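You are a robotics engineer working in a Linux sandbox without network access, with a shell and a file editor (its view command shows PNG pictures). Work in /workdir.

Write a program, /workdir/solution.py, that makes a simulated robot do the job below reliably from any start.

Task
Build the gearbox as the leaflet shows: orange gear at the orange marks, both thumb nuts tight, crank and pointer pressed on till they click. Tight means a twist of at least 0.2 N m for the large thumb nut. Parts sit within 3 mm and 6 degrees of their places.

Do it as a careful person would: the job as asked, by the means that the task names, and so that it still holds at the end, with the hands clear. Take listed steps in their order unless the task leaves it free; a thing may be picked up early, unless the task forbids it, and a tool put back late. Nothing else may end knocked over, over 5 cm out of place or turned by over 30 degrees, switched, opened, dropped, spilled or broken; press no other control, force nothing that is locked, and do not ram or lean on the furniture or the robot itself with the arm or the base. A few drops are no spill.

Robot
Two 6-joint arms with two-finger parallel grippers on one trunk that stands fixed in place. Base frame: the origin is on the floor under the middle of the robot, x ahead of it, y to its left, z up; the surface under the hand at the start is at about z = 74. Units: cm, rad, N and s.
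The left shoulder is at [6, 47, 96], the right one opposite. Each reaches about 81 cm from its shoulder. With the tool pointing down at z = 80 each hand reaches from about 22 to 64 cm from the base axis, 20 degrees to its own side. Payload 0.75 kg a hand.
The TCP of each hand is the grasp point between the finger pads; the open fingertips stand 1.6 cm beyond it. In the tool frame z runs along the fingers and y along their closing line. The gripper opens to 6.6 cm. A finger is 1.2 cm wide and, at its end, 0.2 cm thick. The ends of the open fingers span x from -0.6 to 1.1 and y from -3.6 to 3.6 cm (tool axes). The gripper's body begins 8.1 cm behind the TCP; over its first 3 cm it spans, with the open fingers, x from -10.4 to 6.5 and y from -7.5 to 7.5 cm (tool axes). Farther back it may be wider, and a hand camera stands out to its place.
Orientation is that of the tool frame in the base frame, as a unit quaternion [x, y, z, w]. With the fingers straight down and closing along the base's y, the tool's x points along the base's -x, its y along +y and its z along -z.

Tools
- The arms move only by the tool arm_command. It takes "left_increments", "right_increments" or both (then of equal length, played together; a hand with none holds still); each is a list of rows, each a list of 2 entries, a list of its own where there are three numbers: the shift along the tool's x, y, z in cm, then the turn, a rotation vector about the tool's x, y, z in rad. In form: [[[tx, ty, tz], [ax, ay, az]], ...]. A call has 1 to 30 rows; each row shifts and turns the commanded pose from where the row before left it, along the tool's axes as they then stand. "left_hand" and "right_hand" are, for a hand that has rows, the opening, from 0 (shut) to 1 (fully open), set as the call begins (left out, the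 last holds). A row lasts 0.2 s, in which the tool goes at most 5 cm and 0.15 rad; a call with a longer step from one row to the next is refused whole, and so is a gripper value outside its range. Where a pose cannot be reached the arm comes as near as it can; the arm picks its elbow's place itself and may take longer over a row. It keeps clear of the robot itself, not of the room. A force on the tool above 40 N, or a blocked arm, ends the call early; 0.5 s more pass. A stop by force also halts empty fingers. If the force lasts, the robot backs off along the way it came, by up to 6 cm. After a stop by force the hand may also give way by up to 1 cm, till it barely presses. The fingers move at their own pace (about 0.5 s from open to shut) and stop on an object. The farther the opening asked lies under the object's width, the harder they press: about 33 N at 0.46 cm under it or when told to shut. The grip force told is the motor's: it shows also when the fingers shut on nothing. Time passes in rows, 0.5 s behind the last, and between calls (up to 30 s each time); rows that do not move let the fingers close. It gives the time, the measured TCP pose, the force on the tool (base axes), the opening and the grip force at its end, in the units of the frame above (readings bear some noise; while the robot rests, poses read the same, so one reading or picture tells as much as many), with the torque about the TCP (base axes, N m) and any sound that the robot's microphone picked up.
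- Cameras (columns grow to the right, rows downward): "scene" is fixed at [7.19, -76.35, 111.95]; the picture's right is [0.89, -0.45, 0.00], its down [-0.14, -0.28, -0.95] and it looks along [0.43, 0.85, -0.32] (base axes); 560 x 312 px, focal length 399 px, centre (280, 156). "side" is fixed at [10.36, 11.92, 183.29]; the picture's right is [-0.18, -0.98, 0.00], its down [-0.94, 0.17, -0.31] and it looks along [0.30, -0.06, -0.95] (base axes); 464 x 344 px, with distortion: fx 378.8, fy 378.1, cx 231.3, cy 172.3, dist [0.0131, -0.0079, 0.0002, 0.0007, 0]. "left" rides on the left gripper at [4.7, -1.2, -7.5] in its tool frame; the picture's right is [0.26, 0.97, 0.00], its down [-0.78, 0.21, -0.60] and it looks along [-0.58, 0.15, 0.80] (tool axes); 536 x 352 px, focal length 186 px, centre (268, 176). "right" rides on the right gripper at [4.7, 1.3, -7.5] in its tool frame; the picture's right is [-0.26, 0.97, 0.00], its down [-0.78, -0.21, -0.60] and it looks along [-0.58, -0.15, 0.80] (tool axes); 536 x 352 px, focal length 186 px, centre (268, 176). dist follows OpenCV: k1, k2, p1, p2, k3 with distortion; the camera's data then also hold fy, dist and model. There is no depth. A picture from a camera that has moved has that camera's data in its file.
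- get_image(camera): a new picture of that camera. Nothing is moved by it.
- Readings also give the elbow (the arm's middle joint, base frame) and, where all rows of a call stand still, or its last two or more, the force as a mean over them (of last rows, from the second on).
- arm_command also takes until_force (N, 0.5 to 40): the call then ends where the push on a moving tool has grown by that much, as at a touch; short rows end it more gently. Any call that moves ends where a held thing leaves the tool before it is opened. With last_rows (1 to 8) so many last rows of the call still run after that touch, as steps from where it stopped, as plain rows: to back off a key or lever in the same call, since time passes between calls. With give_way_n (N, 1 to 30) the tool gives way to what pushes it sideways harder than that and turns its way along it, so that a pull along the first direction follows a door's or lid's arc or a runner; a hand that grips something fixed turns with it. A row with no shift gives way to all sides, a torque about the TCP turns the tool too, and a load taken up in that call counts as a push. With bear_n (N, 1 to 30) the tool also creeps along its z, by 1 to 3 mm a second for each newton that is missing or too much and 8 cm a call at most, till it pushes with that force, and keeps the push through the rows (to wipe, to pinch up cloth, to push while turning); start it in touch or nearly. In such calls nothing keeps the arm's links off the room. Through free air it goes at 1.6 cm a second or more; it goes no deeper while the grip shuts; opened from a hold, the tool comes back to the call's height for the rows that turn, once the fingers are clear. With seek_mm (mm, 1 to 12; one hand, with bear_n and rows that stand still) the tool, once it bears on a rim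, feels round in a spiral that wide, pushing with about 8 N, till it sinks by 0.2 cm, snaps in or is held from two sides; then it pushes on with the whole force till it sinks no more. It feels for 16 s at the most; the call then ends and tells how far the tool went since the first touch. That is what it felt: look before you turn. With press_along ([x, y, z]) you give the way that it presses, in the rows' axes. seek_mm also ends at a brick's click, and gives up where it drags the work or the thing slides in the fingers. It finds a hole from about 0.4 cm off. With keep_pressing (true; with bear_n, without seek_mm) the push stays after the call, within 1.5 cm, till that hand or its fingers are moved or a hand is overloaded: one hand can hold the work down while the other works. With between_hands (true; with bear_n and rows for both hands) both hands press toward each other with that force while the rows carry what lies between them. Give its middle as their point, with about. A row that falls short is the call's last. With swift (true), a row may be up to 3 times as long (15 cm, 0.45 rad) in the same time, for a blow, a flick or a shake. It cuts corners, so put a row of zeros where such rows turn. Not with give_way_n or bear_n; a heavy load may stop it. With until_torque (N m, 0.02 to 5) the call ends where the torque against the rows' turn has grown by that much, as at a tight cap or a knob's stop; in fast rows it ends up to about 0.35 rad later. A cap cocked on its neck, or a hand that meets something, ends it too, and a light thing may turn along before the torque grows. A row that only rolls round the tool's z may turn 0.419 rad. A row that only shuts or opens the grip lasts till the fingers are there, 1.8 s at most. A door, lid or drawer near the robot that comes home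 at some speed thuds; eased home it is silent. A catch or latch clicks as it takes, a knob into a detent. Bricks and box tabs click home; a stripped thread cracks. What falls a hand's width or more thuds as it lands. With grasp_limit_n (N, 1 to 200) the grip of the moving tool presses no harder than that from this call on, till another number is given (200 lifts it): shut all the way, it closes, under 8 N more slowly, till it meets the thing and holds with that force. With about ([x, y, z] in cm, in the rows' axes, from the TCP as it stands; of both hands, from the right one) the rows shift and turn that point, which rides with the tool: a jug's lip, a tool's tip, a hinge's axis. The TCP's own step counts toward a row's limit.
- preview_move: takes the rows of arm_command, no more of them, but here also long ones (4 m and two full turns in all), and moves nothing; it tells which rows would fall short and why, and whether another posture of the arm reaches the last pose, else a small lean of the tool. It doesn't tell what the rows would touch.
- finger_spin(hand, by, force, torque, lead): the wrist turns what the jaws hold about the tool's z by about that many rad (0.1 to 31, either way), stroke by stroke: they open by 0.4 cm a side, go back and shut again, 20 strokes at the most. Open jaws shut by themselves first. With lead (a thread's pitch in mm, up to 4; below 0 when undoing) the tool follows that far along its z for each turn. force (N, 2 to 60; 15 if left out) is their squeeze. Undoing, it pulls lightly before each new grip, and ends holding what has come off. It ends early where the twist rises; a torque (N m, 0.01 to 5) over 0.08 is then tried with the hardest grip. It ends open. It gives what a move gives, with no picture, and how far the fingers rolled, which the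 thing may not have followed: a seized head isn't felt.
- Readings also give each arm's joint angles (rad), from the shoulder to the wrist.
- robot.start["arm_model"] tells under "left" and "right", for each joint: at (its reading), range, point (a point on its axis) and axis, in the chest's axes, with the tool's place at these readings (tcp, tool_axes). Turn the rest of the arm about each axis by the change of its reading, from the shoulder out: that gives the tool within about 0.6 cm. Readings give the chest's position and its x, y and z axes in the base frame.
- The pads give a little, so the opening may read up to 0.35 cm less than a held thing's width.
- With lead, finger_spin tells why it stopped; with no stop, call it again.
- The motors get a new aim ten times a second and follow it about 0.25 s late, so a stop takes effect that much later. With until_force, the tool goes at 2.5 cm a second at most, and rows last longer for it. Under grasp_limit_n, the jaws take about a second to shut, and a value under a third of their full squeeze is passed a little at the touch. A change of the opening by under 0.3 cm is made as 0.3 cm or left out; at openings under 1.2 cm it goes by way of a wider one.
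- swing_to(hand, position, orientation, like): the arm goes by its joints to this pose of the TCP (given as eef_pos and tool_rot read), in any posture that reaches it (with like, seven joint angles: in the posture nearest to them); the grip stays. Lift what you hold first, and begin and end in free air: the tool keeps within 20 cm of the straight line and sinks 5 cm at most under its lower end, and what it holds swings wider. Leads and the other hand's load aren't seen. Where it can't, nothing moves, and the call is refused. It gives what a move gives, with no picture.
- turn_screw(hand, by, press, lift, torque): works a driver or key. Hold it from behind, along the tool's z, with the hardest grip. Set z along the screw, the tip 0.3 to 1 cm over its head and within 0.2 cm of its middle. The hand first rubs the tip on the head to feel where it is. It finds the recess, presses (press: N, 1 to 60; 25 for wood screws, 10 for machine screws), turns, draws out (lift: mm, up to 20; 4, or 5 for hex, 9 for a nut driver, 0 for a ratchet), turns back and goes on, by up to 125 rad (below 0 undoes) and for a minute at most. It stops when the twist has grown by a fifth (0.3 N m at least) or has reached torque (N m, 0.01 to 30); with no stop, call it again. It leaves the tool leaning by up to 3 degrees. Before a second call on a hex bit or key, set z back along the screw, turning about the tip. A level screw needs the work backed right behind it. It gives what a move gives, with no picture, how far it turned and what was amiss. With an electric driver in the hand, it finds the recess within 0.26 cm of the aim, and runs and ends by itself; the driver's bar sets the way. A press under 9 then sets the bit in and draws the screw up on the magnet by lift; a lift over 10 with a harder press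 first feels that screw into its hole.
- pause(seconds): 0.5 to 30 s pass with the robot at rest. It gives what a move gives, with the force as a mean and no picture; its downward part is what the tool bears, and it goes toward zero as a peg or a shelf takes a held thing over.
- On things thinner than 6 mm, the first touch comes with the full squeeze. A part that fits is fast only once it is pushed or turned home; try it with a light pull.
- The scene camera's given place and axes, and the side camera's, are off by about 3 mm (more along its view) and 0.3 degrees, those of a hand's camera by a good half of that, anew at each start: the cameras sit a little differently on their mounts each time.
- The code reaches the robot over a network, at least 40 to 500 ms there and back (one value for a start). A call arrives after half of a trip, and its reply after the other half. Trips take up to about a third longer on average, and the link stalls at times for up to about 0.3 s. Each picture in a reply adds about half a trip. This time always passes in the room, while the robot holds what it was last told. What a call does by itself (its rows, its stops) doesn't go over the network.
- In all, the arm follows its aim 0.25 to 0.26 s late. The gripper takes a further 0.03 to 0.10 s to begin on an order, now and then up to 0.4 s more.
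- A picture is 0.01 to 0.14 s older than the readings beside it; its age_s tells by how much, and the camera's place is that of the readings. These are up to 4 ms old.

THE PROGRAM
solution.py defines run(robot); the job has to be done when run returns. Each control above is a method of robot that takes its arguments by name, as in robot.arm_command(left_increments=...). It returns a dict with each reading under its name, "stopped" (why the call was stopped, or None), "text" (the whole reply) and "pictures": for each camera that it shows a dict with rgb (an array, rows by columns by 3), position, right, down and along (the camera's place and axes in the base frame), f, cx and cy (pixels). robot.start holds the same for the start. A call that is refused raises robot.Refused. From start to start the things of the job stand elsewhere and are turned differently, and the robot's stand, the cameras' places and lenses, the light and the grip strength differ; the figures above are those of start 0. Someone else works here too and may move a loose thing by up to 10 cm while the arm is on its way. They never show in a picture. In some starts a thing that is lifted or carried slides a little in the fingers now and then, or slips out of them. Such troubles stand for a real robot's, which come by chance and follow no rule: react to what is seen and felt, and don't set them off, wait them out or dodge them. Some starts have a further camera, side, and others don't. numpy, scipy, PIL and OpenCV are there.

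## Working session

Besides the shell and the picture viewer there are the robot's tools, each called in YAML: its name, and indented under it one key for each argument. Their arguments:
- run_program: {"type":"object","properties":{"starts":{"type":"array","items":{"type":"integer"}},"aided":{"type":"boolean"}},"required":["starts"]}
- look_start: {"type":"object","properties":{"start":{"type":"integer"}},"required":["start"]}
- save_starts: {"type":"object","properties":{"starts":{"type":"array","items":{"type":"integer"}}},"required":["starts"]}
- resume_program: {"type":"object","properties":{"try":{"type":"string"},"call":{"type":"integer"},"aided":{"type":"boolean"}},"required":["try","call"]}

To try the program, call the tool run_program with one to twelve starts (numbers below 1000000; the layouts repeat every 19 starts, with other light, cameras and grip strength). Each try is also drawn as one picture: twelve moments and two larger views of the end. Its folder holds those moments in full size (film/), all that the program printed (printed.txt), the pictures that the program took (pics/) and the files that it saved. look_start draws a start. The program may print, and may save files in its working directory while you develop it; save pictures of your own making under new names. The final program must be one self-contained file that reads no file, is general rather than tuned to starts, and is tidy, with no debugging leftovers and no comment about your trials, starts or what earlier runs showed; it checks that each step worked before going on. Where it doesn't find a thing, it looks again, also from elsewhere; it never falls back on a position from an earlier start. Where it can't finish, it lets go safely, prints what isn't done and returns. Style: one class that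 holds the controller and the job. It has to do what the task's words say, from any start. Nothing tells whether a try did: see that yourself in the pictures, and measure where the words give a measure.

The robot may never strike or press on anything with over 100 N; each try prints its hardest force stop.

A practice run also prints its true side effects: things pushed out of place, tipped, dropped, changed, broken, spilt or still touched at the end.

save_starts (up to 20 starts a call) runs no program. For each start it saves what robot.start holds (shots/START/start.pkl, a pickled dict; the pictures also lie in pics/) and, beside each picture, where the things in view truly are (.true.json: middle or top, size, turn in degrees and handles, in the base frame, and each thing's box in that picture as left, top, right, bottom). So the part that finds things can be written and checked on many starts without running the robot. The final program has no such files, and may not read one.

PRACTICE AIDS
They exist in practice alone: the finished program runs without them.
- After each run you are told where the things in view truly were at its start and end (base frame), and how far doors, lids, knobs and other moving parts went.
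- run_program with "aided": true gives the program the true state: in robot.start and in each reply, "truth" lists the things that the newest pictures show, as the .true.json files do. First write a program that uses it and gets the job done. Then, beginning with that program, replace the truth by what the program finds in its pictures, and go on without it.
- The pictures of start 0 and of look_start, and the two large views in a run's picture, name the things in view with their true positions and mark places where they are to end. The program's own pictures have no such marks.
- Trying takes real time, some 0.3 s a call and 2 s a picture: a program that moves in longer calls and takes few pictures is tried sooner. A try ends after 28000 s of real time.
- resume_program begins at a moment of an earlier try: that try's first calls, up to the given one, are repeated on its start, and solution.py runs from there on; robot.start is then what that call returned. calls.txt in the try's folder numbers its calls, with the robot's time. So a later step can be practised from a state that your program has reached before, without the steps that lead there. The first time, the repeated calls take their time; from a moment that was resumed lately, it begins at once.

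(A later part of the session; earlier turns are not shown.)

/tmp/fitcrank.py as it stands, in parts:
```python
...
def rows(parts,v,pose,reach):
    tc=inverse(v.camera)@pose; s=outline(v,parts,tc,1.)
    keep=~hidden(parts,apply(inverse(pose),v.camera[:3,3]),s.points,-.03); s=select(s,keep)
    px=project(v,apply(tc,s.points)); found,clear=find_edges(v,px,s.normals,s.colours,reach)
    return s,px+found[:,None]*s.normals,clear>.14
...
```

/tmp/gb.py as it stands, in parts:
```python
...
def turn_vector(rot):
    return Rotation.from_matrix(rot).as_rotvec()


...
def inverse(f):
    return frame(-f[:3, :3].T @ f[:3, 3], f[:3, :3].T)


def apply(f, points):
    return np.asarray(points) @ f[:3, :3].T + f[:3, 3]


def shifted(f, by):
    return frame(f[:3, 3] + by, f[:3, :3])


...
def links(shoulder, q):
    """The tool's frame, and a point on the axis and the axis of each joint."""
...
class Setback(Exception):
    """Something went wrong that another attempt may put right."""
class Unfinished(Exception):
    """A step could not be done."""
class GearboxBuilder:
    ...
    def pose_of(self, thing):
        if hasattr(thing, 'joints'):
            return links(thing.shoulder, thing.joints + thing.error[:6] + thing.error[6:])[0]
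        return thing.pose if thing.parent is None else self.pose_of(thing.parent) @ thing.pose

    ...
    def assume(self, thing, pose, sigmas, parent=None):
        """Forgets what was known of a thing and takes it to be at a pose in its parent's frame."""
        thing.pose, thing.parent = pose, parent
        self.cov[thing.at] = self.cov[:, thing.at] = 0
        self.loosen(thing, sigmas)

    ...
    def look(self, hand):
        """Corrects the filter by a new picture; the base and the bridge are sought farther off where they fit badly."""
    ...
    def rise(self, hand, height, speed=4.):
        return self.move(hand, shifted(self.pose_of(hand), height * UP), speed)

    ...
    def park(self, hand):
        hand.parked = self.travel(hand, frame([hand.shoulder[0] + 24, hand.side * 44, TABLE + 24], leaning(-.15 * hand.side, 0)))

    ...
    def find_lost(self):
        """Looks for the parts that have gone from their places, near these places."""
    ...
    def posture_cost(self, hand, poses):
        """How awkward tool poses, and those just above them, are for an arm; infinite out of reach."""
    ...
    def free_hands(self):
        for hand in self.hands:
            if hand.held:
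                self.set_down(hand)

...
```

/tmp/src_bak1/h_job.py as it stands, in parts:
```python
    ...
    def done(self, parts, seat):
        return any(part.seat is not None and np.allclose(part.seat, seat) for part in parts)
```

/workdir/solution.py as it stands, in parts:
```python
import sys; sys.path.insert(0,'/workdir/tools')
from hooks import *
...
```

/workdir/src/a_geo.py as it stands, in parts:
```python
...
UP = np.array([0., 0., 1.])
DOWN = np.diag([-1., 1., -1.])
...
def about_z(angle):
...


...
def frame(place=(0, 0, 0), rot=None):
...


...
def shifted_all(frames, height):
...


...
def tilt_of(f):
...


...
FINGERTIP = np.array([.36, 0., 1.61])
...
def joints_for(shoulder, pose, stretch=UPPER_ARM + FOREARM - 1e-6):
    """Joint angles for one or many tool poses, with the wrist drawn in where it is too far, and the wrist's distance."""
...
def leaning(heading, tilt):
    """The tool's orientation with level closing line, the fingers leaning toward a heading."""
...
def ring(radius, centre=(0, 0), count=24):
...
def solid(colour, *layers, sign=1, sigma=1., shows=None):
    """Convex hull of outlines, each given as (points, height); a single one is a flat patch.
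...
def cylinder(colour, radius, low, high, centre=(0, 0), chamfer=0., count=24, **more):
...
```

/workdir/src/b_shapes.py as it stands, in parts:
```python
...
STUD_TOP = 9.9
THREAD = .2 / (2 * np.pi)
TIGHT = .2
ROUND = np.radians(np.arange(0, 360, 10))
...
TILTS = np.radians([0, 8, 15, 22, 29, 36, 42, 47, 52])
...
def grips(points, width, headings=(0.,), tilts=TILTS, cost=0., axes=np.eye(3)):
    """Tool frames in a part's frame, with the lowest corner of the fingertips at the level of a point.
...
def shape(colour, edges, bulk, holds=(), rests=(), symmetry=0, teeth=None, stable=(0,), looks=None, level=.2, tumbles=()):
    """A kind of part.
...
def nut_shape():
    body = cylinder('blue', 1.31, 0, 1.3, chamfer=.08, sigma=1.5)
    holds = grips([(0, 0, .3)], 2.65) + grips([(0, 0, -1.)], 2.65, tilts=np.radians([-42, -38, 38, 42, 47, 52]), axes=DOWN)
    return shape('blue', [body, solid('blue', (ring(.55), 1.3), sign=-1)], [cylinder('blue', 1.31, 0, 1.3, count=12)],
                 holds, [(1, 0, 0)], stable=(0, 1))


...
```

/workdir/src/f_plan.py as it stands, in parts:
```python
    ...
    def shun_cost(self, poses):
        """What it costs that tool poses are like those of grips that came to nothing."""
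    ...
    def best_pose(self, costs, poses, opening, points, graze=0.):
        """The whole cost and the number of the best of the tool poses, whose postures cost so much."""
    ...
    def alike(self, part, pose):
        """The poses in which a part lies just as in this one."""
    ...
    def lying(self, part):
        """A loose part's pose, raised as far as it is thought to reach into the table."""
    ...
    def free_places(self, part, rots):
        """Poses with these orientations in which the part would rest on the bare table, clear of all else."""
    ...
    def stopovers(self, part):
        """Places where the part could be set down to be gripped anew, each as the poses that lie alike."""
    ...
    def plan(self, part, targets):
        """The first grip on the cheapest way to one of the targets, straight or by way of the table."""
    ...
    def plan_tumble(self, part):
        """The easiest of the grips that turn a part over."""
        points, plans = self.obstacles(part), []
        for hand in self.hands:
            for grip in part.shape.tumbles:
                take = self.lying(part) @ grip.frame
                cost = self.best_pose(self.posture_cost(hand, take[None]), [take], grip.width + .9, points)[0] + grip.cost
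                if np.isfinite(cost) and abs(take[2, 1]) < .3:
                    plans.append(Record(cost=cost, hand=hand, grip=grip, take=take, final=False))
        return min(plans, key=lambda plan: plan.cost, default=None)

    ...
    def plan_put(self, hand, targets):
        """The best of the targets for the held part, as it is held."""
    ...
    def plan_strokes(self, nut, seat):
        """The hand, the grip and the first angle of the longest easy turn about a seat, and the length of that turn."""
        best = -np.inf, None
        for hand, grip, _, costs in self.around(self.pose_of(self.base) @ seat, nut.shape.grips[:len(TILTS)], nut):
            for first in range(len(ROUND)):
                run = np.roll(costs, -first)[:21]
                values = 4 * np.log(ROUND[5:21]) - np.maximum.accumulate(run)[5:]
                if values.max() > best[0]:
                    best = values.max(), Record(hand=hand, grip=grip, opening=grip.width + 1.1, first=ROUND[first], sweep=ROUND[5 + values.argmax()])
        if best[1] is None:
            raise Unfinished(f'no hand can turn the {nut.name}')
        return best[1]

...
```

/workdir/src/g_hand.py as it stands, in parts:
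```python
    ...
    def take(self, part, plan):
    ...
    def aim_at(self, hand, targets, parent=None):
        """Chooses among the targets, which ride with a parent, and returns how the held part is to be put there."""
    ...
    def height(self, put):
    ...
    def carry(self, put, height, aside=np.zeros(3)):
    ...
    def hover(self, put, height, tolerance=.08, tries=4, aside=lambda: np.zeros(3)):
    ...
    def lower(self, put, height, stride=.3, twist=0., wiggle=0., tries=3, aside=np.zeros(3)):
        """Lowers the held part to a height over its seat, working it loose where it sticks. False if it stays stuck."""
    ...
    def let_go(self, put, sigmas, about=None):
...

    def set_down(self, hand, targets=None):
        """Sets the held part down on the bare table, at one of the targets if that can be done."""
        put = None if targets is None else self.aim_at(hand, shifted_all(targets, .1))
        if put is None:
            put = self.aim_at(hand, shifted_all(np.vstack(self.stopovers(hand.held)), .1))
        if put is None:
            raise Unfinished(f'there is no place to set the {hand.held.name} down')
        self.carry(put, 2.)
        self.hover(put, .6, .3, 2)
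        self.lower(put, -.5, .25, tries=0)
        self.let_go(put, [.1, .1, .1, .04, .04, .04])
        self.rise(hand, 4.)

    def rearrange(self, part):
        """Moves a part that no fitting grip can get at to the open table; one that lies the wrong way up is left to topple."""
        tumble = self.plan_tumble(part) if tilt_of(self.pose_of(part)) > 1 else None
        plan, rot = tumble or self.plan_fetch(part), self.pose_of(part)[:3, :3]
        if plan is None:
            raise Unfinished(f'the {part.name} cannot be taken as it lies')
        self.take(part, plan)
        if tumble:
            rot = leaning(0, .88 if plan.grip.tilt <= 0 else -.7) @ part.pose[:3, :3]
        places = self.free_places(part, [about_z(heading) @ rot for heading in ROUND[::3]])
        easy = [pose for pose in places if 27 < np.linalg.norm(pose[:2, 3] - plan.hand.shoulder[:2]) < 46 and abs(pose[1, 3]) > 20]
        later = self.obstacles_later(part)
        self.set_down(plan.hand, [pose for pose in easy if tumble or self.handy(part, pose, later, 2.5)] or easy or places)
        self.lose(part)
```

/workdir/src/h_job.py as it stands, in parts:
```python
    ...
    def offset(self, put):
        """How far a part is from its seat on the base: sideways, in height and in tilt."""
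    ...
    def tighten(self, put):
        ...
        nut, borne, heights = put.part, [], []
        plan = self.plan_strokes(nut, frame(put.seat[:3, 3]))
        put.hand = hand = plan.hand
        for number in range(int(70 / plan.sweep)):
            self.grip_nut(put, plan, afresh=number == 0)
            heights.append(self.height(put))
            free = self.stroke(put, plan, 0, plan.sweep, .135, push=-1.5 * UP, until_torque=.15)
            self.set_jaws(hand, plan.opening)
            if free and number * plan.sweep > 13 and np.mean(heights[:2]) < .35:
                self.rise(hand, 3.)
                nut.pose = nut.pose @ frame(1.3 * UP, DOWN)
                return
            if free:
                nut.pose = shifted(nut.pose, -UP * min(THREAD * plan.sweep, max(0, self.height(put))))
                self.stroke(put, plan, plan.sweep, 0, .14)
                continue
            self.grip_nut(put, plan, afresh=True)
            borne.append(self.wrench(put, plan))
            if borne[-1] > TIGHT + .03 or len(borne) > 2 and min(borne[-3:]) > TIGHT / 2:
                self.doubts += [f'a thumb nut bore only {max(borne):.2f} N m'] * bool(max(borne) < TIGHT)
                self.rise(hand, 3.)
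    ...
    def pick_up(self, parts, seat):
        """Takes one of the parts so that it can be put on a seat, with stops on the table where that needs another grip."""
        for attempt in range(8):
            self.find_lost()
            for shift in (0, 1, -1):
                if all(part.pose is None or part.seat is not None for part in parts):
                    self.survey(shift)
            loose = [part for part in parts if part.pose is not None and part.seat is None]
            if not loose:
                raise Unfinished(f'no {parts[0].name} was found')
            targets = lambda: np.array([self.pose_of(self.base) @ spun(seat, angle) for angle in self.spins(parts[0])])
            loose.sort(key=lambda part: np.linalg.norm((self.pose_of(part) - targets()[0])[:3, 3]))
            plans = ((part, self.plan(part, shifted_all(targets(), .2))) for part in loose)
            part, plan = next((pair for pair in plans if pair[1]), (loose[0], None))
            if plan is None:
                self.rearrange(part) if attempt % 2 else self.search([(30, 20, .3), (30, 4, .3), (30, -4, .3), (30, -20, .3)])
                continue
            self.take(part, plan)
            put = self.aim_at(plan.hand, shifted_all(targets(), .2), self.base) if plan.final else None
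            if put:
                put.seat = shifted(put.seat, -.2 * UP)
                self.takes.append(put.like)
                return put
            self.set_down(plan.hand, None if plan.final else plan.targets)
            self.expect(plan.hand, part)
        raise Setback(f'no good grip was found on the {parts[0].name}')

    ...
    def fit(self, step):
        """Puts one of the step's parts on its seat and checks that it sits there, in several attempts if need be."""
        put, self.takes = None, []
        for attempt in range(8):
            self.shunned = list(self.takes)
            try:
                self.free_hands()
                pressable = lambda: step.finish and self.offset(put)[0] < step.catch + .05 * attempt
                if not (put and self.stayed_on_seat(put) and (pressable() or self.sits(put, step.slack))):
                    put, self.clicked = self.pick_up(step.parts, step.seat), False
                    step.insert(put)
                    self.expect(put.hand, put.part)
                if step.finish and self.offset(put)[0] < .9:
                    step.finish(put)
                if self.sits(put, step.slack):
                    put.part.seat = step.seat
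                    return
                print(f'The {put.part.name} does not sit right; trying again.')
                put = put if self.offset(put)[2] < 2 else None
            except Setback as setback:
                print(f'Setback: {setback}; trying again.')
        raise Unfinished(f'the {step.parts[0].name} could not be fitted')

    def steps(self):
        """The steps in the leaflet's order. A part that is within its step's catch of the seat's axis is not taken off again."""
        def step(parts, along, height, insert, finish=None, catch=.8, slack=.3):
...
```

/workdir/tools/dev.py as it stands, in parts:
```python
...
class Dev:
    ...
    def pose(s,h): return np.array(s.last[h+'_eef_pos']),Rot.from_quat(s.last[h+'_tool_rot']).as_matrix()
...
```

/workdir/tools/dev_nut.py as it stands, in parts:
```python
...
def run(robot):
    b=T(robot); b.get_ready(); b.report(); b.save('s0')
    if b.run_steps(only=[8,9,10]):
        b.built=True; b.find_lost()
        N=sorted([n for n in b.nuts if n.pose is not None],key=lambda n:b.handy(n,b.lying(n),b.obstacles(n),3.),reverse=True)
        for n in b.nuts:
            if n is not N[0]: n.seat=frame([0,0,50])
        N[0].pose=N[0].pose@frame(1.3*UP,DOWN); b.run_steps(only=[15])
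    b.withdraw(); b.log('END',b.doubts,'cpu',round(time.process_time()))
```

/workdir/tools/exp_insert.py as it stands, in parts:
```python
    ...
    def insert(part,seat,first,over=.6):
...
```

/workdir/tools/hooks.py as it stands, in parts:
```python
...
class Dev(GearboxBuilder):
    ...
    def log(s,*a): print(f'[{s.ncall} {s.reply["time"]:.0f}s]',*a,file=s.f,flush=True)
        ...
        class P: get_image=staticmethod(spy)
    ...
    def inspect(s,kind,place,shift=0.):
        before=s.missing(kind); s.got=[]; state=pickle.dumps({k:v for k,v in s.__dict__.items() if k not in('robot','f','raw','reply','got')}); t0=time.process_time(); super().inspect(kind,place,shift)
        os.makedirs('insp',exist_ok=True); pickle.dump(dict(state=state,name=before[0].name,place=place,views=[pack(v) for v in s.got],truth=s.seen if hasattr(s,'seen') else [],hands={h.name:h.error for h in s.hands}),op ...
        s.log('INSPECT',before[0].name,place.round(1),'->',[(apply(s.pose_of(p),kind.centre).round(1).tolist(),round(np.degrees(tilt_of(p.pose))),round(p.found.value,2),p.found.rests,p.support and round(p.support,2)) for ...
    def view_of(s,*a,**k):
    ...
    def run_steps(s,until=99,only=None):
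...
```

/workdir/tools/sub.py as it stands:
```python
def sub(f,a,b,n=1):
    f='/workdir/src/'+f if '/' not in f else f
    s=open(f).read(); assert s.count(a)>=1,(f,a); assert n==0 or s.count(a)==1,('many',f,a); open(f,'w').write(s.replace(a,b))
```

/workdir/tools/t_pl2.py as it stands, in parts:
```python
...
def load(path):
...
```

```bash
cd /workdir/tools; grep -n -B1 -A3 "OUT OF REACH" ../runs/041_start138/log.txt | head -8 | cut -c1-200; grep -c "OUT OF REACH" ../runs/04[01]_start*/log.txt | grep -v ":0"; sed -n '/^STRETCH/,/^def leaning/p' ../src/a_geo.py; python - <<'E'
from t_pl2 import *
b=load('/workdir/runs/041_start138/s11.pkl')
st=pickle.load(open(glob.glob('/workdir/shots/0/start.pkl')[0],'rb')); print(st['arm_model']['left']['range'])
h=b.hands[0]
B=b.pose_of(b.base)[:3,:3]; ax=B@[-.891,.455,0]; print('nut axis',ax)
for sgn in (1,-1):
    hd=math.atan2(ax[1],ax[0])+(sgn<0)*np.pi
    for z in (75.3,79.6,81.4):
        R=leaning(hd,np.radians(-38)); P=frame(np.array([26.8,44.1,z])-R@FINGERTIP,R); q,d=joints_for(h.shoulder,P); print(round(np.degrees(hd)),z,q.round(2),d.round(1))
E
sed -n '310,318p' ../runs/041_start138/calls.txt | cut -c1-250
```

```text
342-[313 683s]   in hand [ 0.14  0.02 -0.08] [-0.02  0.01] open 2.52
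343:[314 691s]   !! arm_command None {} OUT OF REACH
344-[314 691s]   move l n=31 err [ 0.  -0.3 39.9] F [0. 0. 1.] push 0.0 part [-41.76 -21.53   7.39] [-0.89  0.46]
345-[315 691s]   look l gree:0.1 thum:0.7
346:[316 692s]   !! arm_command None {} OUT OF REACH
347-[316 692s]   move l n=10 err [ 0.1  0.6 53.7] F [-0.  0.  1.] push 0.0 part [-41.82 -21.53   7.34] [-0.89  0.46]
348-[317 692s]   look l thum:0.7
349:[318 694s]   !! arm_command None {} OUT OF REACH
../runs/041_start135/log.txt:12
../runs/041_start137/log.txt:32
../runs/041_start138/log.txt:3
../runs/041_start141/log.txt:29
../runs/041_start142/log.txt:5
STRETCH = 59.4
STIFFNESS = np.array([4300., 26500., 22700., 1040., 3700., 1040.])
FRICTION, LOAD_FRICTION = np.array([5.6, 4.4, 2.7, 1.4, 1., 4.7]) / 1000, .43
FINGERTIP = np.array([.36, 0., 1.61])


def links(shoulder, q):
    """The tool's frame, and a point on the axis and the axis of each joint."""
    upper = about_z(q[0]) @ about_y(q[1])
    elbow = shoulder + upper @ [6., 0., 30.]
    fore = upper @ about_y(q[2])
    wrist = elbow + fore[:, 2] * FOREARM
    hand = fore @ about_z(q[3]) @ about_y(q[4])
    return (frame(wrist + hand[:, 2] * WRIST, hand @ about_z(q[5])),
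            np.array([shoulder, shoulder, elbow, wrist, wrist, wrist]),
            np.array([UP, upper[:, 1], upper[:, 1], fore[:, 2], hand[:, 1], hand[:, 2]]))


def joints_for(shoulder, pose, stretch=UPPER_ARM + FOREARM - 1e-6):
    """Joint angles for one or many tool poses, with the wrist drawn in where it is too far, and the wrist's distance."""
    x, y, z = np.moveaxis(pose[..., :3, 3] - WRIST * pose[..., :3, 2] - shoulder, -1, 0)
    distance = np.sqrt(x ** 2 + y ** 2 + z ** 2)
    drawn = np.minimum(distance, stretch)
    bend = np.arccos(np.clip((drawn ** 2 - UPPER_ARM ** 2 - FOREARM ** 2) / (2 * UPPER_ARM * FOREARM), -1, 1))
    lean = np.arccos(np.clip(z / drawn, -1, 1)) - np.arctan2(FOREARM * np.sin(bend), UPPER_ARM + FOREARM * np.cos(bend))
    heading = np.arctan2(y, x)
    c, s, cos, sin = (f(angle)[..., None] for angle in (heading, lean + bend) for f in (np.cos, np.sin))
    outward, across = c * pose[..., 0, :3] + s * pose[..., 1, :3], c * pose[..., 1, :3] - s * pose[..., 0, :3]
    under, along = cos * outward - sin * pose[..., 2, :3], sin * outward + cos * pose[..., 2, :3]
    return np.stack([heading, lean - ELBOW_BEND, bend + ELBOW_BEND, np.arctan2(across[..., 2], under[..., 2]),
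                     np.arccos(np.clip(along[..., 2], -1, 1)), np.arctan2(along[..., 1], -along[..., 0])], -1), distance


def sag(shoulder, q, push):
    """How far the arm's weight and a push of the fingertips bend each joint away from its command."""
    tool, points, axes = links(shoulder, q)
    torque = np.zeros((6, 3))
    for point, force, carriers in ((points[2], -7.4 * UP, 2), (points[3], -8 * UP, 3), (apply(tool, FINGERTIP), -.5 * UP - push, 6)):
        torque[:carriers] += np.cross(point - points[:carriers], force)
    return (torque * axes).sum(1) / STIFFNESS


def leaning(heading, tilt):
[[-3.05433, 3.05433], [-1.81514, 1.22173], [0.0, 0.0], [0.03491, 3.10669], [-3.05433, 3.05433], [-1.8326, 2.19911], [-3.05433, 3.05433]]
nut axis [0.501 0.866 0.   ]
60 75.3 [ 0.31  0.46  2.33 -0.53  0.95 -0.29] 29.2
60 79.6 [ 0.31  0.31  2.34 -0.49  1.07 -0.37] 29.0
60 81.4 [ 0.31  0.24  2.34 -0.47  1.13 -0.4 ] 29.1
240 75.3 [-0.81  0.37  2.64  1.14  0.71  0.19] 20.6
240 79.6 [-0.81  0.15  2.66  0.95  0.81  0.45] 20.3
240 81.4 [-0.81  0.06  2.65  0.89  0.87  0.54] 20.4
310 679.7 s get_image
311 681.2 s arm_command
312 683.4 s arm_command
313 683.8 s get_image
314 690.8 s arm_command
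315 691.1 s get_image
316 692.3 s arm_command
317 692.6 s get_image
318 693.9 s arm_command
```

```bash
cd /workdir/tools; cat > dev_reach.py <<'E'
import sys; sys.path.insert(0,'/workdir/tools')
from hooks import *
def run(robot):
    b=Dev(robot); rng=np.random.default_rng(int(os.getcwd().split('start')[-1])); out=[]
    for h in b.hands: b.park(h)
    while len(out)<350:
        h=b.hands[rng.integers(2)]; high=rng.random()<.3
        p=np.array([rng.uniform(21,58),h.side*rng.uniform(-8,50),83. if high else 74.8])
        if not high and rng.random()<.5: p[0]=rng.uniform(21,36)
        hd=rng.uniform(-np.pi,np.pi); t=rng.uniform(-1.55,1.55) if high else rng.uniform(-.8,.92)
        R=leaning(hd,t); P=frame(p-R@FINGERTIP,R); c=b.posture_cost(h,P[None])[0]
        if not c<9: continue
        q,d=joints_for(h.shoulder,P); q0=h.joints; cur=h.command; rows=[]
        for s in np.linspace(0,1,9)[1:]:
            T=links(h.shoulder,q0+(q-q0)*s)[0]; T=shifted(T,UP*max(0,p[2]+6*(s<1)-apply(T,FINGERTIP)[2])); st=inverse(cur)@T; rows.append([st[:3,3].tolist(),turn_vector(st[:3,:3]).tolist()]); cur=T
        try: r=robot.preview_move(**{f'{h.name}_increments':rows}); text=r['text'] if isinstance(r,dict) else str(r)
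        except robot.Refused as e: text='REFUSED '+str(e)
        out.append(dict(hand=h.name,p=p,hd=hd,t=t,q=q,d=d,P=P,cost=c,text=text))
    pickle.dump(out,open('reach.pkl','wb'))
E
cp dev_reach.py ../solution.py
```

```text
(no output)
```

run_program:
  starts: [133,134,135]
  aided: true

```text
start 133: the program ran to its end; ended at 41 s after 354 calls; force stops 0; side effects: none; picture: runs/042_start133/film.png
truly, at the start (base frame, cm): gearbox base middle [43.4, 4.3, 79.0], turned -82.0 degrees; orange gear shaft middle [53.8, 17.0, 78.6], turned -172.0 degrees; blue gear shaft middle [28.2, 33.2, 77.8], turned 149.0 degrees; yellow gear shaft middle [67.5, 39.3, 77.8], turned -1.0 degrees; green gear shaft middle [47.7, 30.5, 77.4], turned -33.0 degrees; red-sealed bearing middle [45.3, -13.8, 75.3], turned -94.0 degrees; red-sealed bearing middle [44.9, -18.8, 75.3], turned -94.0 degrees; red-sealed bearing middle [44.6, -23.7, 75.3], turned -94.0 degrees; red-sealed bearing middle [44.2, -28.7, 75.3], turned -94.0 degrees; red-sealed bearing middle [39.1, -13.3, 75.3], turned -94.0 degrees; red-sealed bearing middle [38.8, -18.3, 75.3], turned -94.0 degrees; red-sealed bearing middle [38.4, -23.3, 75.3], turned -94.0 degrees; red-sealed bearing middle [38.1, -28.3, 75.3], turned -94.0 degrees; bearing bridge middle [50.9, -24.2, 75.8], turned -94.0 degrees; pillar sleeve middle [24.8, 46.7, 76.5], turned 6.0 degrees; pillar sleeve middle [48.1, 36.1, 76.9], turned 104.0 degrees
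truly, at the end (base frame, cm): gearbox base middle [43.4, 4.3, 79.0], turned -82.0 degrees; orange gear shaft middle [53.8, 17.0, 78.6], turned -172.0 degrees; blue gear shaft middle [28.2, 33.2, 77.8], turned 149.0 degrees; yellow gear shaft middle [67.5, 39.3, 77.8], turned -1.0 degrees; green gear shaft middle [47.7, 30.5, 77.4], turned -33.0 degrees; red-sealed bearing middle [45.3, -13.8, 75.3], turned -94.0 degrees; red-sealed bearing middle [44.9, -18.8, 75.3], turned -94.0 degrees; red-sealed bearing middle [44.6, -23.7, 75.3], turned -94.0 degrees; red-sealed bearing middle [44.2, -28.7, 75.3], turned -94.0 degrees; red-sealed bearing middle [39.1, -13.3, 75.3], turned -94.0 degrees; red-sealed bearing middle [38.8, -18.3, 75.3], turned -94.0 degrees; red-sealed bearing middle [38.4, -23.3, 75.3], turned -94.0 degrees; red-sealed bearing middle [38.1, -28.3, 75.3], turned -94.0 degrees; bearing bridge middle [50.9, -24.2, 75.8], turned -94.0 degrees; pillar sleeve middle [24.8, 46.7, 76.5], turned 6.0 degrees; pillar sleeve middle [48.1, 36.1, 76.9], turned 104.0 degrees

start 134: the program ran to its end; ended at 177 s after 354 calls; force stops 0; side effects: none; picture: runs/042_start134/film.png
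truly, at the start (base frame, cm): gearbox base middle [46.0, 6.3, 79.0], turned -82.0 degrees; orange gear shaft middle [61.0, 43.3, 78.6], turned -111.0 degrees; blue gear shaft middle [39.5, 27.3, 78.2], turned -11.0 degrees; yellow gear shaft middle [39.3, 46.4, 77.8], turned 96.0 degrees; green gear shaft middle [63.9, 34.1, 78.6], turned 0.0 degrees; red-sealed bearing middle [44.5, -14.3, 75.3], turned -85.0 degrees; red-sealed bearing middle [44.9, -19.3, 75.3], turned -85.0 degrees; red-sealed bearing middle [45.3, -24.3, 75.3], turned -85.0 degrees; red-sealed bearing middle [45.7, -29.3, 75.3], turned -85.0 degrees; red-sealed bearing middle [38.3, -14.8, 75.3], turned -85.0 degrees; red-sealed bearing middle [38.7, -19.8, 75.3], turned -85.0 degrees; red-sealed bearing middle [39.1, -24.8, 75.3], turned -85.0 degrees; red-sealed bearing middle [39.5, -29.8, 75.3], turned -85.0 degrees; bearing bridge middle [51.6, -23.8, 75.8], turned -85.0 degrees; pillar sleeve middle [28.8, 25.2, 76.5], turned 21.0 degrees; pillar sleeve middle [35.3, 9.0, 76.5], turned 74.0 degrees
truly, at the end (base frame, cm): gearbox base middle [46.0, 6.3, 79.0], turned -82.0 degrees; orange gear shaft middle [61.0, 43.3, 78.6], turned -111.0 degrees; blue gear shaft middle [39.5, 27.3, 78.2], turned -11.0 degrees; yellow gear shaft middle [39.3, 46.4, 77.8], turned 96.0 degrees; green gear shaft middle [63.9, 34.1, 78.6], turned 0.0 degrees; red-sealed bearing middle [44.5, -14.3, 75.3], turned -85.0 degrees; red-sealed bearing middle [44.9, -19.3, 75.3], turned -85.0 degrees; red-sealed bearing middle [45.3, -24.3, 75.3], turned -85.0 degrees; red-sealed bearing middle [45.7, -29.3, 75.3], turned -85.0 degrees; red-sealed bearing middle [38.3, -14.8, 75.3], turned -85.0 degrees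; red-sealed bearing middle [38.7, -19.8, 75.3], turned -85.0 degrees; red-sealed bearing middle [39.1, -24.8, 75.3], turned -85.0 degrees; red-sealed bearing middle [39.5, -29.8, 75.3], turned -85.0 degrees; bearing bridge middle [51.6, -23.8, 75.8], turned -85.0 degrees; pillar sleeve middle [28.8, 25.2, 76.5], turned 21.0 degrees; pillar sleeve middle [35.3, 9.0, 76.5], turned 74.0 degrees

start 135: the program ran to its end; ended at 69 s after 354 calls; force stops 0; side effects: none; picture: runs/042_start135/film.png
truly, at the start (base frame, cm): gearbox base middle [48.1, -0.3, 79.0], turned -86.0 degrees; orange gear shaft middle [42.7, 35.1, 79.0], turned -158.0 degrees; blue gear shaft middle [49.1, 17.7, 78.2], turned -76.0 degrees; yellow gear shaft middle [30.9, 25.4, 77.8], turned -157.0 degrees; green gear shaft middle [65.0, 30.5, 78.6], turned 58.0 degrees; red-sealed bearing middle [49.5, -18.7, 75.3], turned -86.0 degrees; red-sealed bearing middle [49.9, -23.7, 75.3], turned -86.0 degrees; red-sealed bearing middle [50.2, -28.7, 75.3], turned -86.0 degrees; red-sealed bearing middle [50.6, -33.7, 75.3], turned -86.0 degrees; red-sealed bearing middle [43.4, -19.1, 75.3], turned -86.0 degrees; red-sealed bearing middle [43.7, -24.1, 75.3], turned -86.0 degrees; red-sealed bearing middle [44.0, -29.1, 75.3], turned -86.0 degrees; red-sealed bearing middle [44.4, -34.1, 75.3], turned -86.0 degrees; bearing bridge middle [56.5, -28.3, 75.8], turned -86.0 degrees; pillar sleeve middle [56.1, 9.8, 76.5], turned -129.0 degrees; pillar sleeve middle [49.5, 35.0, 76.9], turned 76.0 degrees
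truly, at the end (base frame, cm): gearbox base middle [48.1, -0.3, 79.0], turned -86.0 degrees; orange gear shaft middle [42.7, 35.1, 79.0], turned -158.0 degrees; blue gear shaft middle [49.1, 17.7, 78.2], turned -76.0 degrees; yellow gear shaft middle [30.9, 25.4, 77.8], turned -157.0 degrees; green gear shaft middle [65.0, 30.5, 78.6], turned 58.0 degrees; red-sealed bearing middle [49.5, -18.7, 75.3], turned -86.0 degrees; red-sealed bearing middle [49.9, -23.7, 75.3], turned -86.0 degrees; red-sealed bearing middle [50.2, -28.7, 75.3], turned -86.0 degrees; red-sealed bearing middle [50.6, -33.7, 75.3], turned -86.0 degrees; red-sealed bearing middle [43.4, -19.1, 75.3], turned -86.0 degrees; red-sealed bearing middle [43.7, -24.1, 75.3], turned -86.0 degrees; red-sealed bearing middle [44.0, -29.1, 75.3], turned -86.0 degrees; red-sealed bearing middle [44.4, -34.1, 75.3], turned -86.0 degrees; bearing bridge middle [56.5, -28.3, 75.8], turned -86.0 degrees; pillar sleeve middle [56.1, 9.8, 76.5], turned -129.0 degrees; pillar sleeve middle [49.5, 35.0, 76.9], turned 76.0 degrees
```

```bash
cd /workdir/tools; cat > t_reach.py <<'E'
from t_pl2 import *
import re,collections
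D=[d for f in glob.glob('/workdir/runs/042_*/reach.pkl') for d in pickle.load(open(f,'rb'))]
C=collections.Counter(re.sub(r'[-\d.]+','#',d['text'])[:260] for d in D)
for k,v in C.most_common(12): print(v,repr(k))
E
python t_reach.py
```

```text
1045 'every row is in reach'
3 "left hand would fall short: row # (row #: the arm would meet the robot's body; short by # cm and # rad; no clear posture reaches the last pose from here; it does with the tool turned by [#, #, #] rad about the base axes)"
2 "right hand would fall short: row # (row #: the arm would meet the robot's body; short by # cm and # rad; no clear posture reaches the last pose from here; it does with the tool turned by [#, #, #] rad about the base axes)"
```

```bash
cd /workdir/tools; cat >> t_reach.py <<'E'
sh={'left':np.array([6,47,96.]),'right':np.array([6,-47,96.])}
def low(d):
    X=apply(d['P'],np.vstack([HAND_CORNERS,FINGERTIP])); r=np.linalg.norm(X[:,:2]-sh[d['hand']][:2],axis=1); k=r.argmin(); return round(r[k],1),X[k].round(0), round(r[-1],1)
for d in D:
    if 'short' in d['text']: print(d['hand'],d['p'].round(1),round(np.degrees(d['hd'])),round(np.degrees(d['t'])),d['q'].round(2),round(float(d['d']),1),low(d),re.findall(r'short by \S+',d['text']))
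print()
for d in sorted([d for d in D if 'short' not in d['text'] and d['t']<-.3 and d['p'][2]<80],key=lambda d:low(d)[2])[:22]: print(d['hand'],d['p'].round(1),round(np.degrees(d['hd'])),round(np.degrees(d['t'])),d['q'].round(2),round(float(d['d']),1),low(d))
E
python t_reach.py | tail -29 | sed 's/np.float64//g; s/array//'
```

```text
2 "right hand would fall short: row # (row #: the arm would meet the robot's body; short by # cm and # rad; no clear posture reaches the last pose from here; it does with the tool turned by [#, #, #] rad about the base axes)"
left [23.8 26.  74.8] -2 5 [-0.91  0.26  2.43  0.17  0.4  -1.04] 26.6 ((19.2), ([20., 34., 88.]), (27.5)) ['short by 0.4']
right [ 22.3 -30.7  74.8] 66 -32 [ 0.91  0.51  2.13 -0.15  1.04 -0.13] 34.3 ((21.2), ([ 19., -30.,  85.]), (23.0)) ['short by 1.0']
left [23.  32.8 74.8] 112 8 [-0.75  0.23  2.51  0.12  0.53 -2.8 ] 24.5 ((12.9), ([17., 40., 86.]), (22.2)) ['short by 2.6']
right [ 21.2 -39.3  74.8] 71 -40 [ 0.82  0.5   2.32 -0.32  1.   -0.15] 29.4 ((15.5), ([ 18., -38.,  85.]), (17.0)) ['short by 4.1']
left [32.6 33.5 74.8] -147 -39 [-0.96  0.45  2.45  1.32  0.71  0.38] 26.1 ((18.5), ([19., 34., 83.]), (29.8)) ['short by 1.7']

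left [22.3 40.8 74.8] -13 -26 [-0.32  0.36  2.4  -0.05  0.83 -0.04] 27.3 ((15.4), ([21., 44., 85.]), (17.5))
left [23.3 43.3 74.8] -2 -27 [-0.15  0.38  2.38 -0.06  0.86 -0.05] 27.9 ((15.7), ([22., 47., 85.]), (17.7))
left [26.  48.9 74.8] -61 -28 [-0.28  0.36  2.44  0.5   0.77  0.34] 26.3 ((14.8), ([20., 44., 85.]), (20.1))
left [26.4 44.7 74.8] 51 -31 [ 0.24  0.42  2.35 -0.43  0.87 -0.29] 28.7 ((16.6), ([22., 51., 85.]), (20.6))
right [ 27.2 -46.1  74.8] 15 -42 [ 0.13  0.6   2.07 -0.09  1.2  -0.06] 36.0 ((21.3), ([ 27., -46.,  75.]), (21.3))
left [27.1 42.9 74.8] -94 -33 [-0.67  0.39  2.45  0.69  0.78  0.35] 26.1 ((14.8), ([19., 41., 85.]), (21.5))
left [26.8 41.1 74.8] 1 -29 [-0.18  0.45  2.22 -0.11  0.96 -0.11] 32.1 ((19.5), ([25., 44., 85.]), (21.7))
right [ 27.2 -42.4  74.8] 83 -27 [ 0.57  0.36  2.42 -0.53  0.75 -0.41] 26.8 ((15.6), ([ 20., -40.,  85.]), (21.7))
left [25.5 37.2 74.8] 45 -34 [-0.04  0.43  2.37 -0.57  0.86 -0.34] 28.4 ((16.3), ([22., 44., 85.]), (21.8))
left [25.2 36.4 74.8] 48 -40 [ 0.    0.49  2.34 -0.64  0.93 -0.29] 29.0 ((16.4), ([22., 44., 84.]), (21.9))
left [27.1 39.1 74.8] -80 -38 [-0.73  0.51  2.22  0.46  1.01  0.29] 32.0 ((19.2), ([20., 34., 84.]), (22.5))
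left [28.6 49.9 74.8] 19 -18 [ 0.17  0.35  2.32 -0.07  0.77 -0.1 ] 29.6 ((19.0), ([24., 52., 84.]), (22.8))
left [28.5 41.4 74.8] 86 -31 [ 0.25  0.36  2.52 -0.91  0.67 -0.41] 24.2 ((15.3), ([21., 46., 88.]), (23.2))
left [24.2 32.6 74.8] -75 -41 [-0.92  0.6   2.06  0.28  1.17  0.2 ] 36.2 ((22.1), ([21., 31., 85.]), (23.2))
left [27.2 37.6 74.8] -81 -41 [-0.79  0.57  2.15  0.45  1.09  0.27] 33.9 ((20.6), ([20., 32., 84.]), (23.2))
left [21.8 30.  74.8] 33 -33 [-0.38  0.42  2.37 -0.65  0.82 -0.39] 28.2 ((16.8), ([20., 38., 85.]), (23.2))
right [ 29.1 -45.8  74.8] 73 -21 [ 0.33  0.32  2.42 -0.47  0.68 -0.53] 27.0 ((16.6), ([ 22., -43.,  85.]), (23.2))
left [29.3 42.7 74.8] -57 -29 [-0.43  0.45  2.22  0.33  0.92  0.31] 32.1 ((20.4), ([26., 42., 85.]), (23.7))
left [25.6 33.3 74.8] 55 -37 [-0.1   0.44  2.39 -0.79  0.83 -0.37] 27.7 ((16.8), ([21., 40., 84.]), (23.9))
right [ 29.9 -49.6  74.8] -71 -31 [-0.45  0.45  2.27  0.49  0.9   0.38] 31.0 ((19.1), ([ 24., -54.,  85.]), (24.0))
right [ 30.4 -45.4  74.8] 55 -20 [ 0.27  0.37  2.31 -0.32  0.77 -0.43] 29.9 ((19.5), ([ 24., -41.,  85.]), (24.4))
left [30.7 46.9 74.8] -10 -34 [-0.06  0.57  2.02  0.07  1.14  0.07] 37.0 ((23.8), ([30., 44., 85.]), (24.7))
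```

```bash
cd /workdir/tools; cat > /tmp/e.py <<'E'
import sys; sys.path.insert(0,'/workdir/tools')
from sub import sub
sub('b_shapes.py',"""    holds = grips([(0, 0, .3)], 2.65) + grips([(0, 0, -1.)], 2.65, tilts=np.radians([-42, -38, 38, 42, 47, 52]), axes=DOWN)
    return shape('blue', [body, solid('blue', (ring(.55), 1.3), sign=-1)], [cylinder('blue', 1.31, 0, 1.3, count=12)],
                 holds, [(1, 0, 0)], stable=(0, 1))""",
"""    tumbles = [Record(frame=frame([0, 0, .75], leaning(0, tilt)) @ frame(.35 * UP - FINGERTIP), width=2.65, least=2.65, tilt=tilt, cost=cost)
               for tilt, cost in ((-1.5, 0), (-1.4, 2), (-1.3, 5), (1.57, 4))]
    return shape('blue', [body, solid('blue', (ring(.55), 1.3), sign=-1)], [cylinder('blue', 1.31, 0, 1.3, count=12)],
                 grips([(0, 0, .3)], 2.65, tilts=TILTS[:6]), [(1, 0, 0)], stable=(0, 1), tumbles=tumbles)""")
sub('b_shapes.py',"THREAD = .2 /","THREAD = .125 /")
sub('f_plan.py',"nut.shape.grips[:len(TILTS)]","nut.shape.grips")
sub('f_plan.py',"""                take = self.lying(part) @ grip.frame
                cost = self.best_pose(self.posture_cost(hand, take[None]), [take], grip.width + .9, points)[0] + grip.cost
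                if np.isfinite(cost) and abs(take[2, 1]) < .3:
                    plans.append(Record(cost=cost, hand=hand, grip=grip, take=take, final=False))
""","""                takes = self.alike(part, self.lying(part)) @ grip.frame
                costs = np.where(np.abs(takes[:, 2, 1]) < .3, self.posture_cost(hand, takes) + self.shun_cost(takes), np.inf)
                cost, number = self.best_pose(costs + grip.cost, takes, grip.width + .9, points)
                if number is not None:
                    plans.append(Record(cost=cost, hand=hand, grip=grip, take=takes[number], final=False))
""")
sub('h_job.py',"""            if free and number * plan.sweep > 13 and np.mean(heights[:2]) < .35:
                self.rise(hand, 3.)
                nut.pose = nut.pose @ frame(1.3 * UP, DOWN)
                return
""","""            if free and number * plan.sweep > 16 and np.mean(heights[:2]) < .3:
                self.rise(hand, 3.)
                self.rearrange(nut, turn_over=True)
                raise Setback('the thumb nut did not take the thread that way up')
""")
sub('h_job.py',"""                put = put if self.offset(put)[2] < 2 else None
""","")
sub('g_hand.py',"""    def rearrange(self, part):
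""","""    def rearrange(self, part, turn_over=False):
""")
sub('g_hand.py',"if tilt_of(self.pose_of(part)) > 1 else None","if turn_over or tilt_of(self.pose_of(part)) > 1 else None")
sub('g_hand.py',"""    def set_down(self, hand, targets=None):
        \"\"\"Sets the held part down on the bare table, at one of the targets if that can be done.\"\"\"
        put = None if targets is None else self.aim_at(hand, shifted_all(targets, .1))
        if put is None:
            put = self.aim_at(hand, shifted_all(np.vstack(self.stopovers(hand.held)), .1))
        if put is None:
            raise Unfinished(f'there is no place to set the {hand.held.name} down')
        self.carry(put, 2.)
        self.hover(put, .6, .3, 2)
        self.lower(put, -.5, .25, tries=0)
        self.let_go(put, [.1, .1, .1, .04, .04, .04])
        self.rise(hand, 4.)
""","""    def set_down(self, hand, targets=()):
        \"\"\"Sets the held part down on the bare table, at one of the targets if that can be done.\"\"\"
        tried = []

        def aim(places):
            places = [place for place in places if all(np.linalg.norm((place - other)[:2, 3]) > 7 for other in tried)]
            return self.aim_at(hand, shifted_all(places, .1)) if places else None

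        for _ in range(3):
            put = aim(targets) or aim([place for alike in self.stopovers(hand.held) for place in alike])
            if put is None:
                break
            self.carry(put, 2.)
            self.hover(put, .6, .3, 2)
            if self.height(put) < 1.3:
                self.lower(put, -.5, .25, tries=0)
                self.let_go(put, [.1, .1, .1, .04, .04, .04])
                self.rise(hand, 4.)
                return
            tried.append(put.seat)
        raise Unfinished(f'there is no place to set the {hand.held.name} down')
""")
sub('h_job.py',"self.set_down(plan.hand, None if plan.final else plan.targets)","self.set_down(plan.hand, () if plan.final else plan.targets)")
E
python /tmp/e.py; grep -n -A4 "^def shifted_all" ../src/a_geo.py; cat > t_flip.py <<'E'
from t_pl2 import *
seen=set()
for f in sorted(glob.glob('/workdir/runs/0[34]*/s1[45].pkl'),reverse=True):
    st=int(f.split('start')[1].split('/')[0])
    if st%19 in seen: continue
    seen.add(st%19); out=[]
    for k in (15,16):
        b=load(f); kind=nut_shape()
        for n in b.nuts: n.shape=kind
        nut=b.nuts[0]; step=b.steps()[k]
        b.assume(nut,step.seat.copy(),np.zeros(6),b.base); b.shunned=[]
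        P=b.plan_tumble(nut)
        if P is None: out.append('NONE'); continue
        q,d=joints_for(P.hand.shoulder,P.take)
        o=f'{P.hand.name[0]} {P.cost:.1f} g{np.degrees(P.grip.tilt):.0f} q{q[3:].round(1)}'
        b.assume(nut,inverse(P.grip.frame),np.zeros(6),P.hand); P.hand.held=nut; P.hand.opening=2.55
        rot=leaning(0,.88 if P.grip.tilt<=0 else -.7)@nut.pose[:3,:3]
        places=b.free_places(nut,[about_z(h)@rot for h in ROUND[::3]])
        easy=[p for p in places if 27<np.linalg.norm(p[:2,3]-P.hand.shoulder[:2])<46 and abs(p[1,3])>20]
        T=b.plan_put(P.hand,shifted_all(easy or places,.1))
        out.append(o+(' NOPUT' if T is None else f' ->{T[:2,3].round()} {np.degrees(tilt_of(T)):.0f} d{joints_for(P.hand.shoulder,T@P.grip.frame)[1]:.0f}'))
    print(st%19,' | '.join(out))
E
timeout 570 python t_flip.py
```

```text
69:def shifted_all(frames, height):
70-    return np.array([shifted(f, height * UP) for f in frames])
71-
72-
73-def spun(f, angle):
18 l 13.9 g-74 q[2.4 0.9 0.4] ->[47. 44.] 125 d51 | r 13.2 g-74 q[-1.8  1.  -0.7] ->[ 37. -22.] 125 d49
17 l 14.0 g-74 q[-1.3  1.6 -1. ] ->[37. 21.] 125 d54 | r 14.1 g-74 q[-1.9  1.  -0.6] ->[ 47. -40.] 125 d50
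13 l 13.6 g-74 q[-2.1  1.  -0.5] ->[52. 44.] 125 d56 | r 13.0 g-74 q[1.5 1.3 0.6] ->[ 32. -22.] 125 d44
11 l 15.2 g-74 q[-2.1  0.9 -0.5] ->[42. 20.] 125 d50 | r 13.2 g-74 q[-1.6  1.  -1. ] ->[ 47. -35.] 125 d51
10 l 14.0 g-74 q[2.  1.2 0.3] ->[32. 21.] 125 d51 | l 13.3 g-74 q[1.3 1.4 1. ] ->[32. 21.] 125 d51
8 l 13.8 g-74 q[2.  1.  0.5] ->[37. 26.] 125 d47 | r 14.2 g-74 q[-2.1  0.9 -0.5] ->[ 37. -22.] 125 d49
7 l 14.9 g-74 q[1.7 1.1 0.7] ->[37. 26.] 125 d47 | r 14.6 g-74 q[1.7 1.  0.8] ->[ 32. -23.] 125 d49
6 l 14.2 g-74 q[-1.2  1.6 -0.9] ->[42. 20.] 125 d50 | l 13.5 g-74 q[1.5 1.2 1. ] ->[42. 20.] 125 d50
5 l 13.9 g-74 q[1.9 1.1 0.5] ->[52. 44.] 125 d56 | r 14.0 g-74 q[-1.8  1.1 -0.6] ->[ 37. -22.] 125 d49
4 l 13.9 g-74 q[1.9 1.1 0.4] ->[32. 38.] 125 d35 | l 13.5 g-74 q[1.5 1.2 1.1] ->[32. 38.] 125 d35
3 l 15.6 g-74 q[-1.3  1.5 -1. ] ->[37. 21.] 125 d54 | r 13.5 g-74 q[-1.6  1.1 -0.8] ->[ 47. -40.] 125 d50
2 l 14.3 g-74 q[2.1 1.  0.4] ->[32. 21.] 125 d51 | r 14.4 g-74 q[-2.4  0.9 -0.3] ->[ 37. -22.] 125 d49
1 l 13.1 g-74 q[-1.9  1.2 -0.4] ->[27. 26.] 125 d38 | r 13.2 g-74 q[-1.9  1.  -0.7] ->[ 47. -40.] 125 d50
0 l 15.6 g-74 q[-1.9  1.1 -0.4] ->[26. 26.] 125 d43 | r 14.4 g-74 q[-1.9  1.  -0.6] ->[ 47. -40.] 125 d50
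16 l 14.4 g-74 q[2.  1.1 0.3] ->[37. 20.] 125 d47 | l 13.7 g-74 q[1.6 1.1 1. ] ->[37. 20.] 125 d47
15 l 15.6 g-74 q[-1.3  1.5 -1. ] ->[32. 21.] 125 d51 | r 14.3 g-74 q[-2.   1.  -0.6] ->[ 32. -23.] 125 d49
14 l 15.0 g-74 q[-1.8  1.2 -0.5] ->[26. 26.] 125 d43 | r 14.4 g-74 q[-2.2  1.  -0.4] ->[ 47. -40.] 125 d50
12 l 13.6 g-74 q[-1.3  1.4 -0.9] ->[42. 20.] 125 d50 | r 14.4 g-74 q[-2.2  0.8 -0.6] ->[ 42. -22.] 125 d53
9 l 13.3 g-74 q[2.  1.  0.6] ->[47. 44.] 125 d51 | r 12.9 g-74 q[-2.   1.1 -0.4] ->[ 32. -23.] 125 d49
```

```bash
cd /workdir/tools; python - <<'E'
from sub import sub
sub('b_shapes.py',"for tilt, cost in ((-1.5, 0), (-1.4, 2), (-1.3, 5), (1.57, 4))]","for tilt, cost in ((-1.57, 0), (-1.3, 1), (1.57, 6))]")
sub('/workdir/tools/dev_nut.py',"""        N[0].pose=N[0].pose@frame(1.3*UP,DOWN); b.run_steps(only=[15])
""","""        nut=N[0]; keep=nut.shape.tumbles
        for _ in range(3):
            try:
                b.free_hands(); b.find_lost()
                nut.shape.tumbles=grips([(0,0,.3)],2.65,tilts=(-.69,)); P=b.plan_tumble(nut); nut.shape.tumbles=keep
                b.take(nut,P); rot=leaning(0,.88)@nut.pose[:3,:3]
                b.set_down(P.hand,[p for p in b.free_places(nut,[about_z(h)@rot for h in ROUND[::3]]) if 30<np.linalg.norm(p[:2,3]-P.hand.shoulder[:2])<46]); b.look(P.hand); break
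            except Setback as e: b.log('PRE',e)
        b.run_steps(only=[15])
""")
E
cp dev_nut.py ../solution.py; python -c "import hooks"
```

```text
(no output)
```

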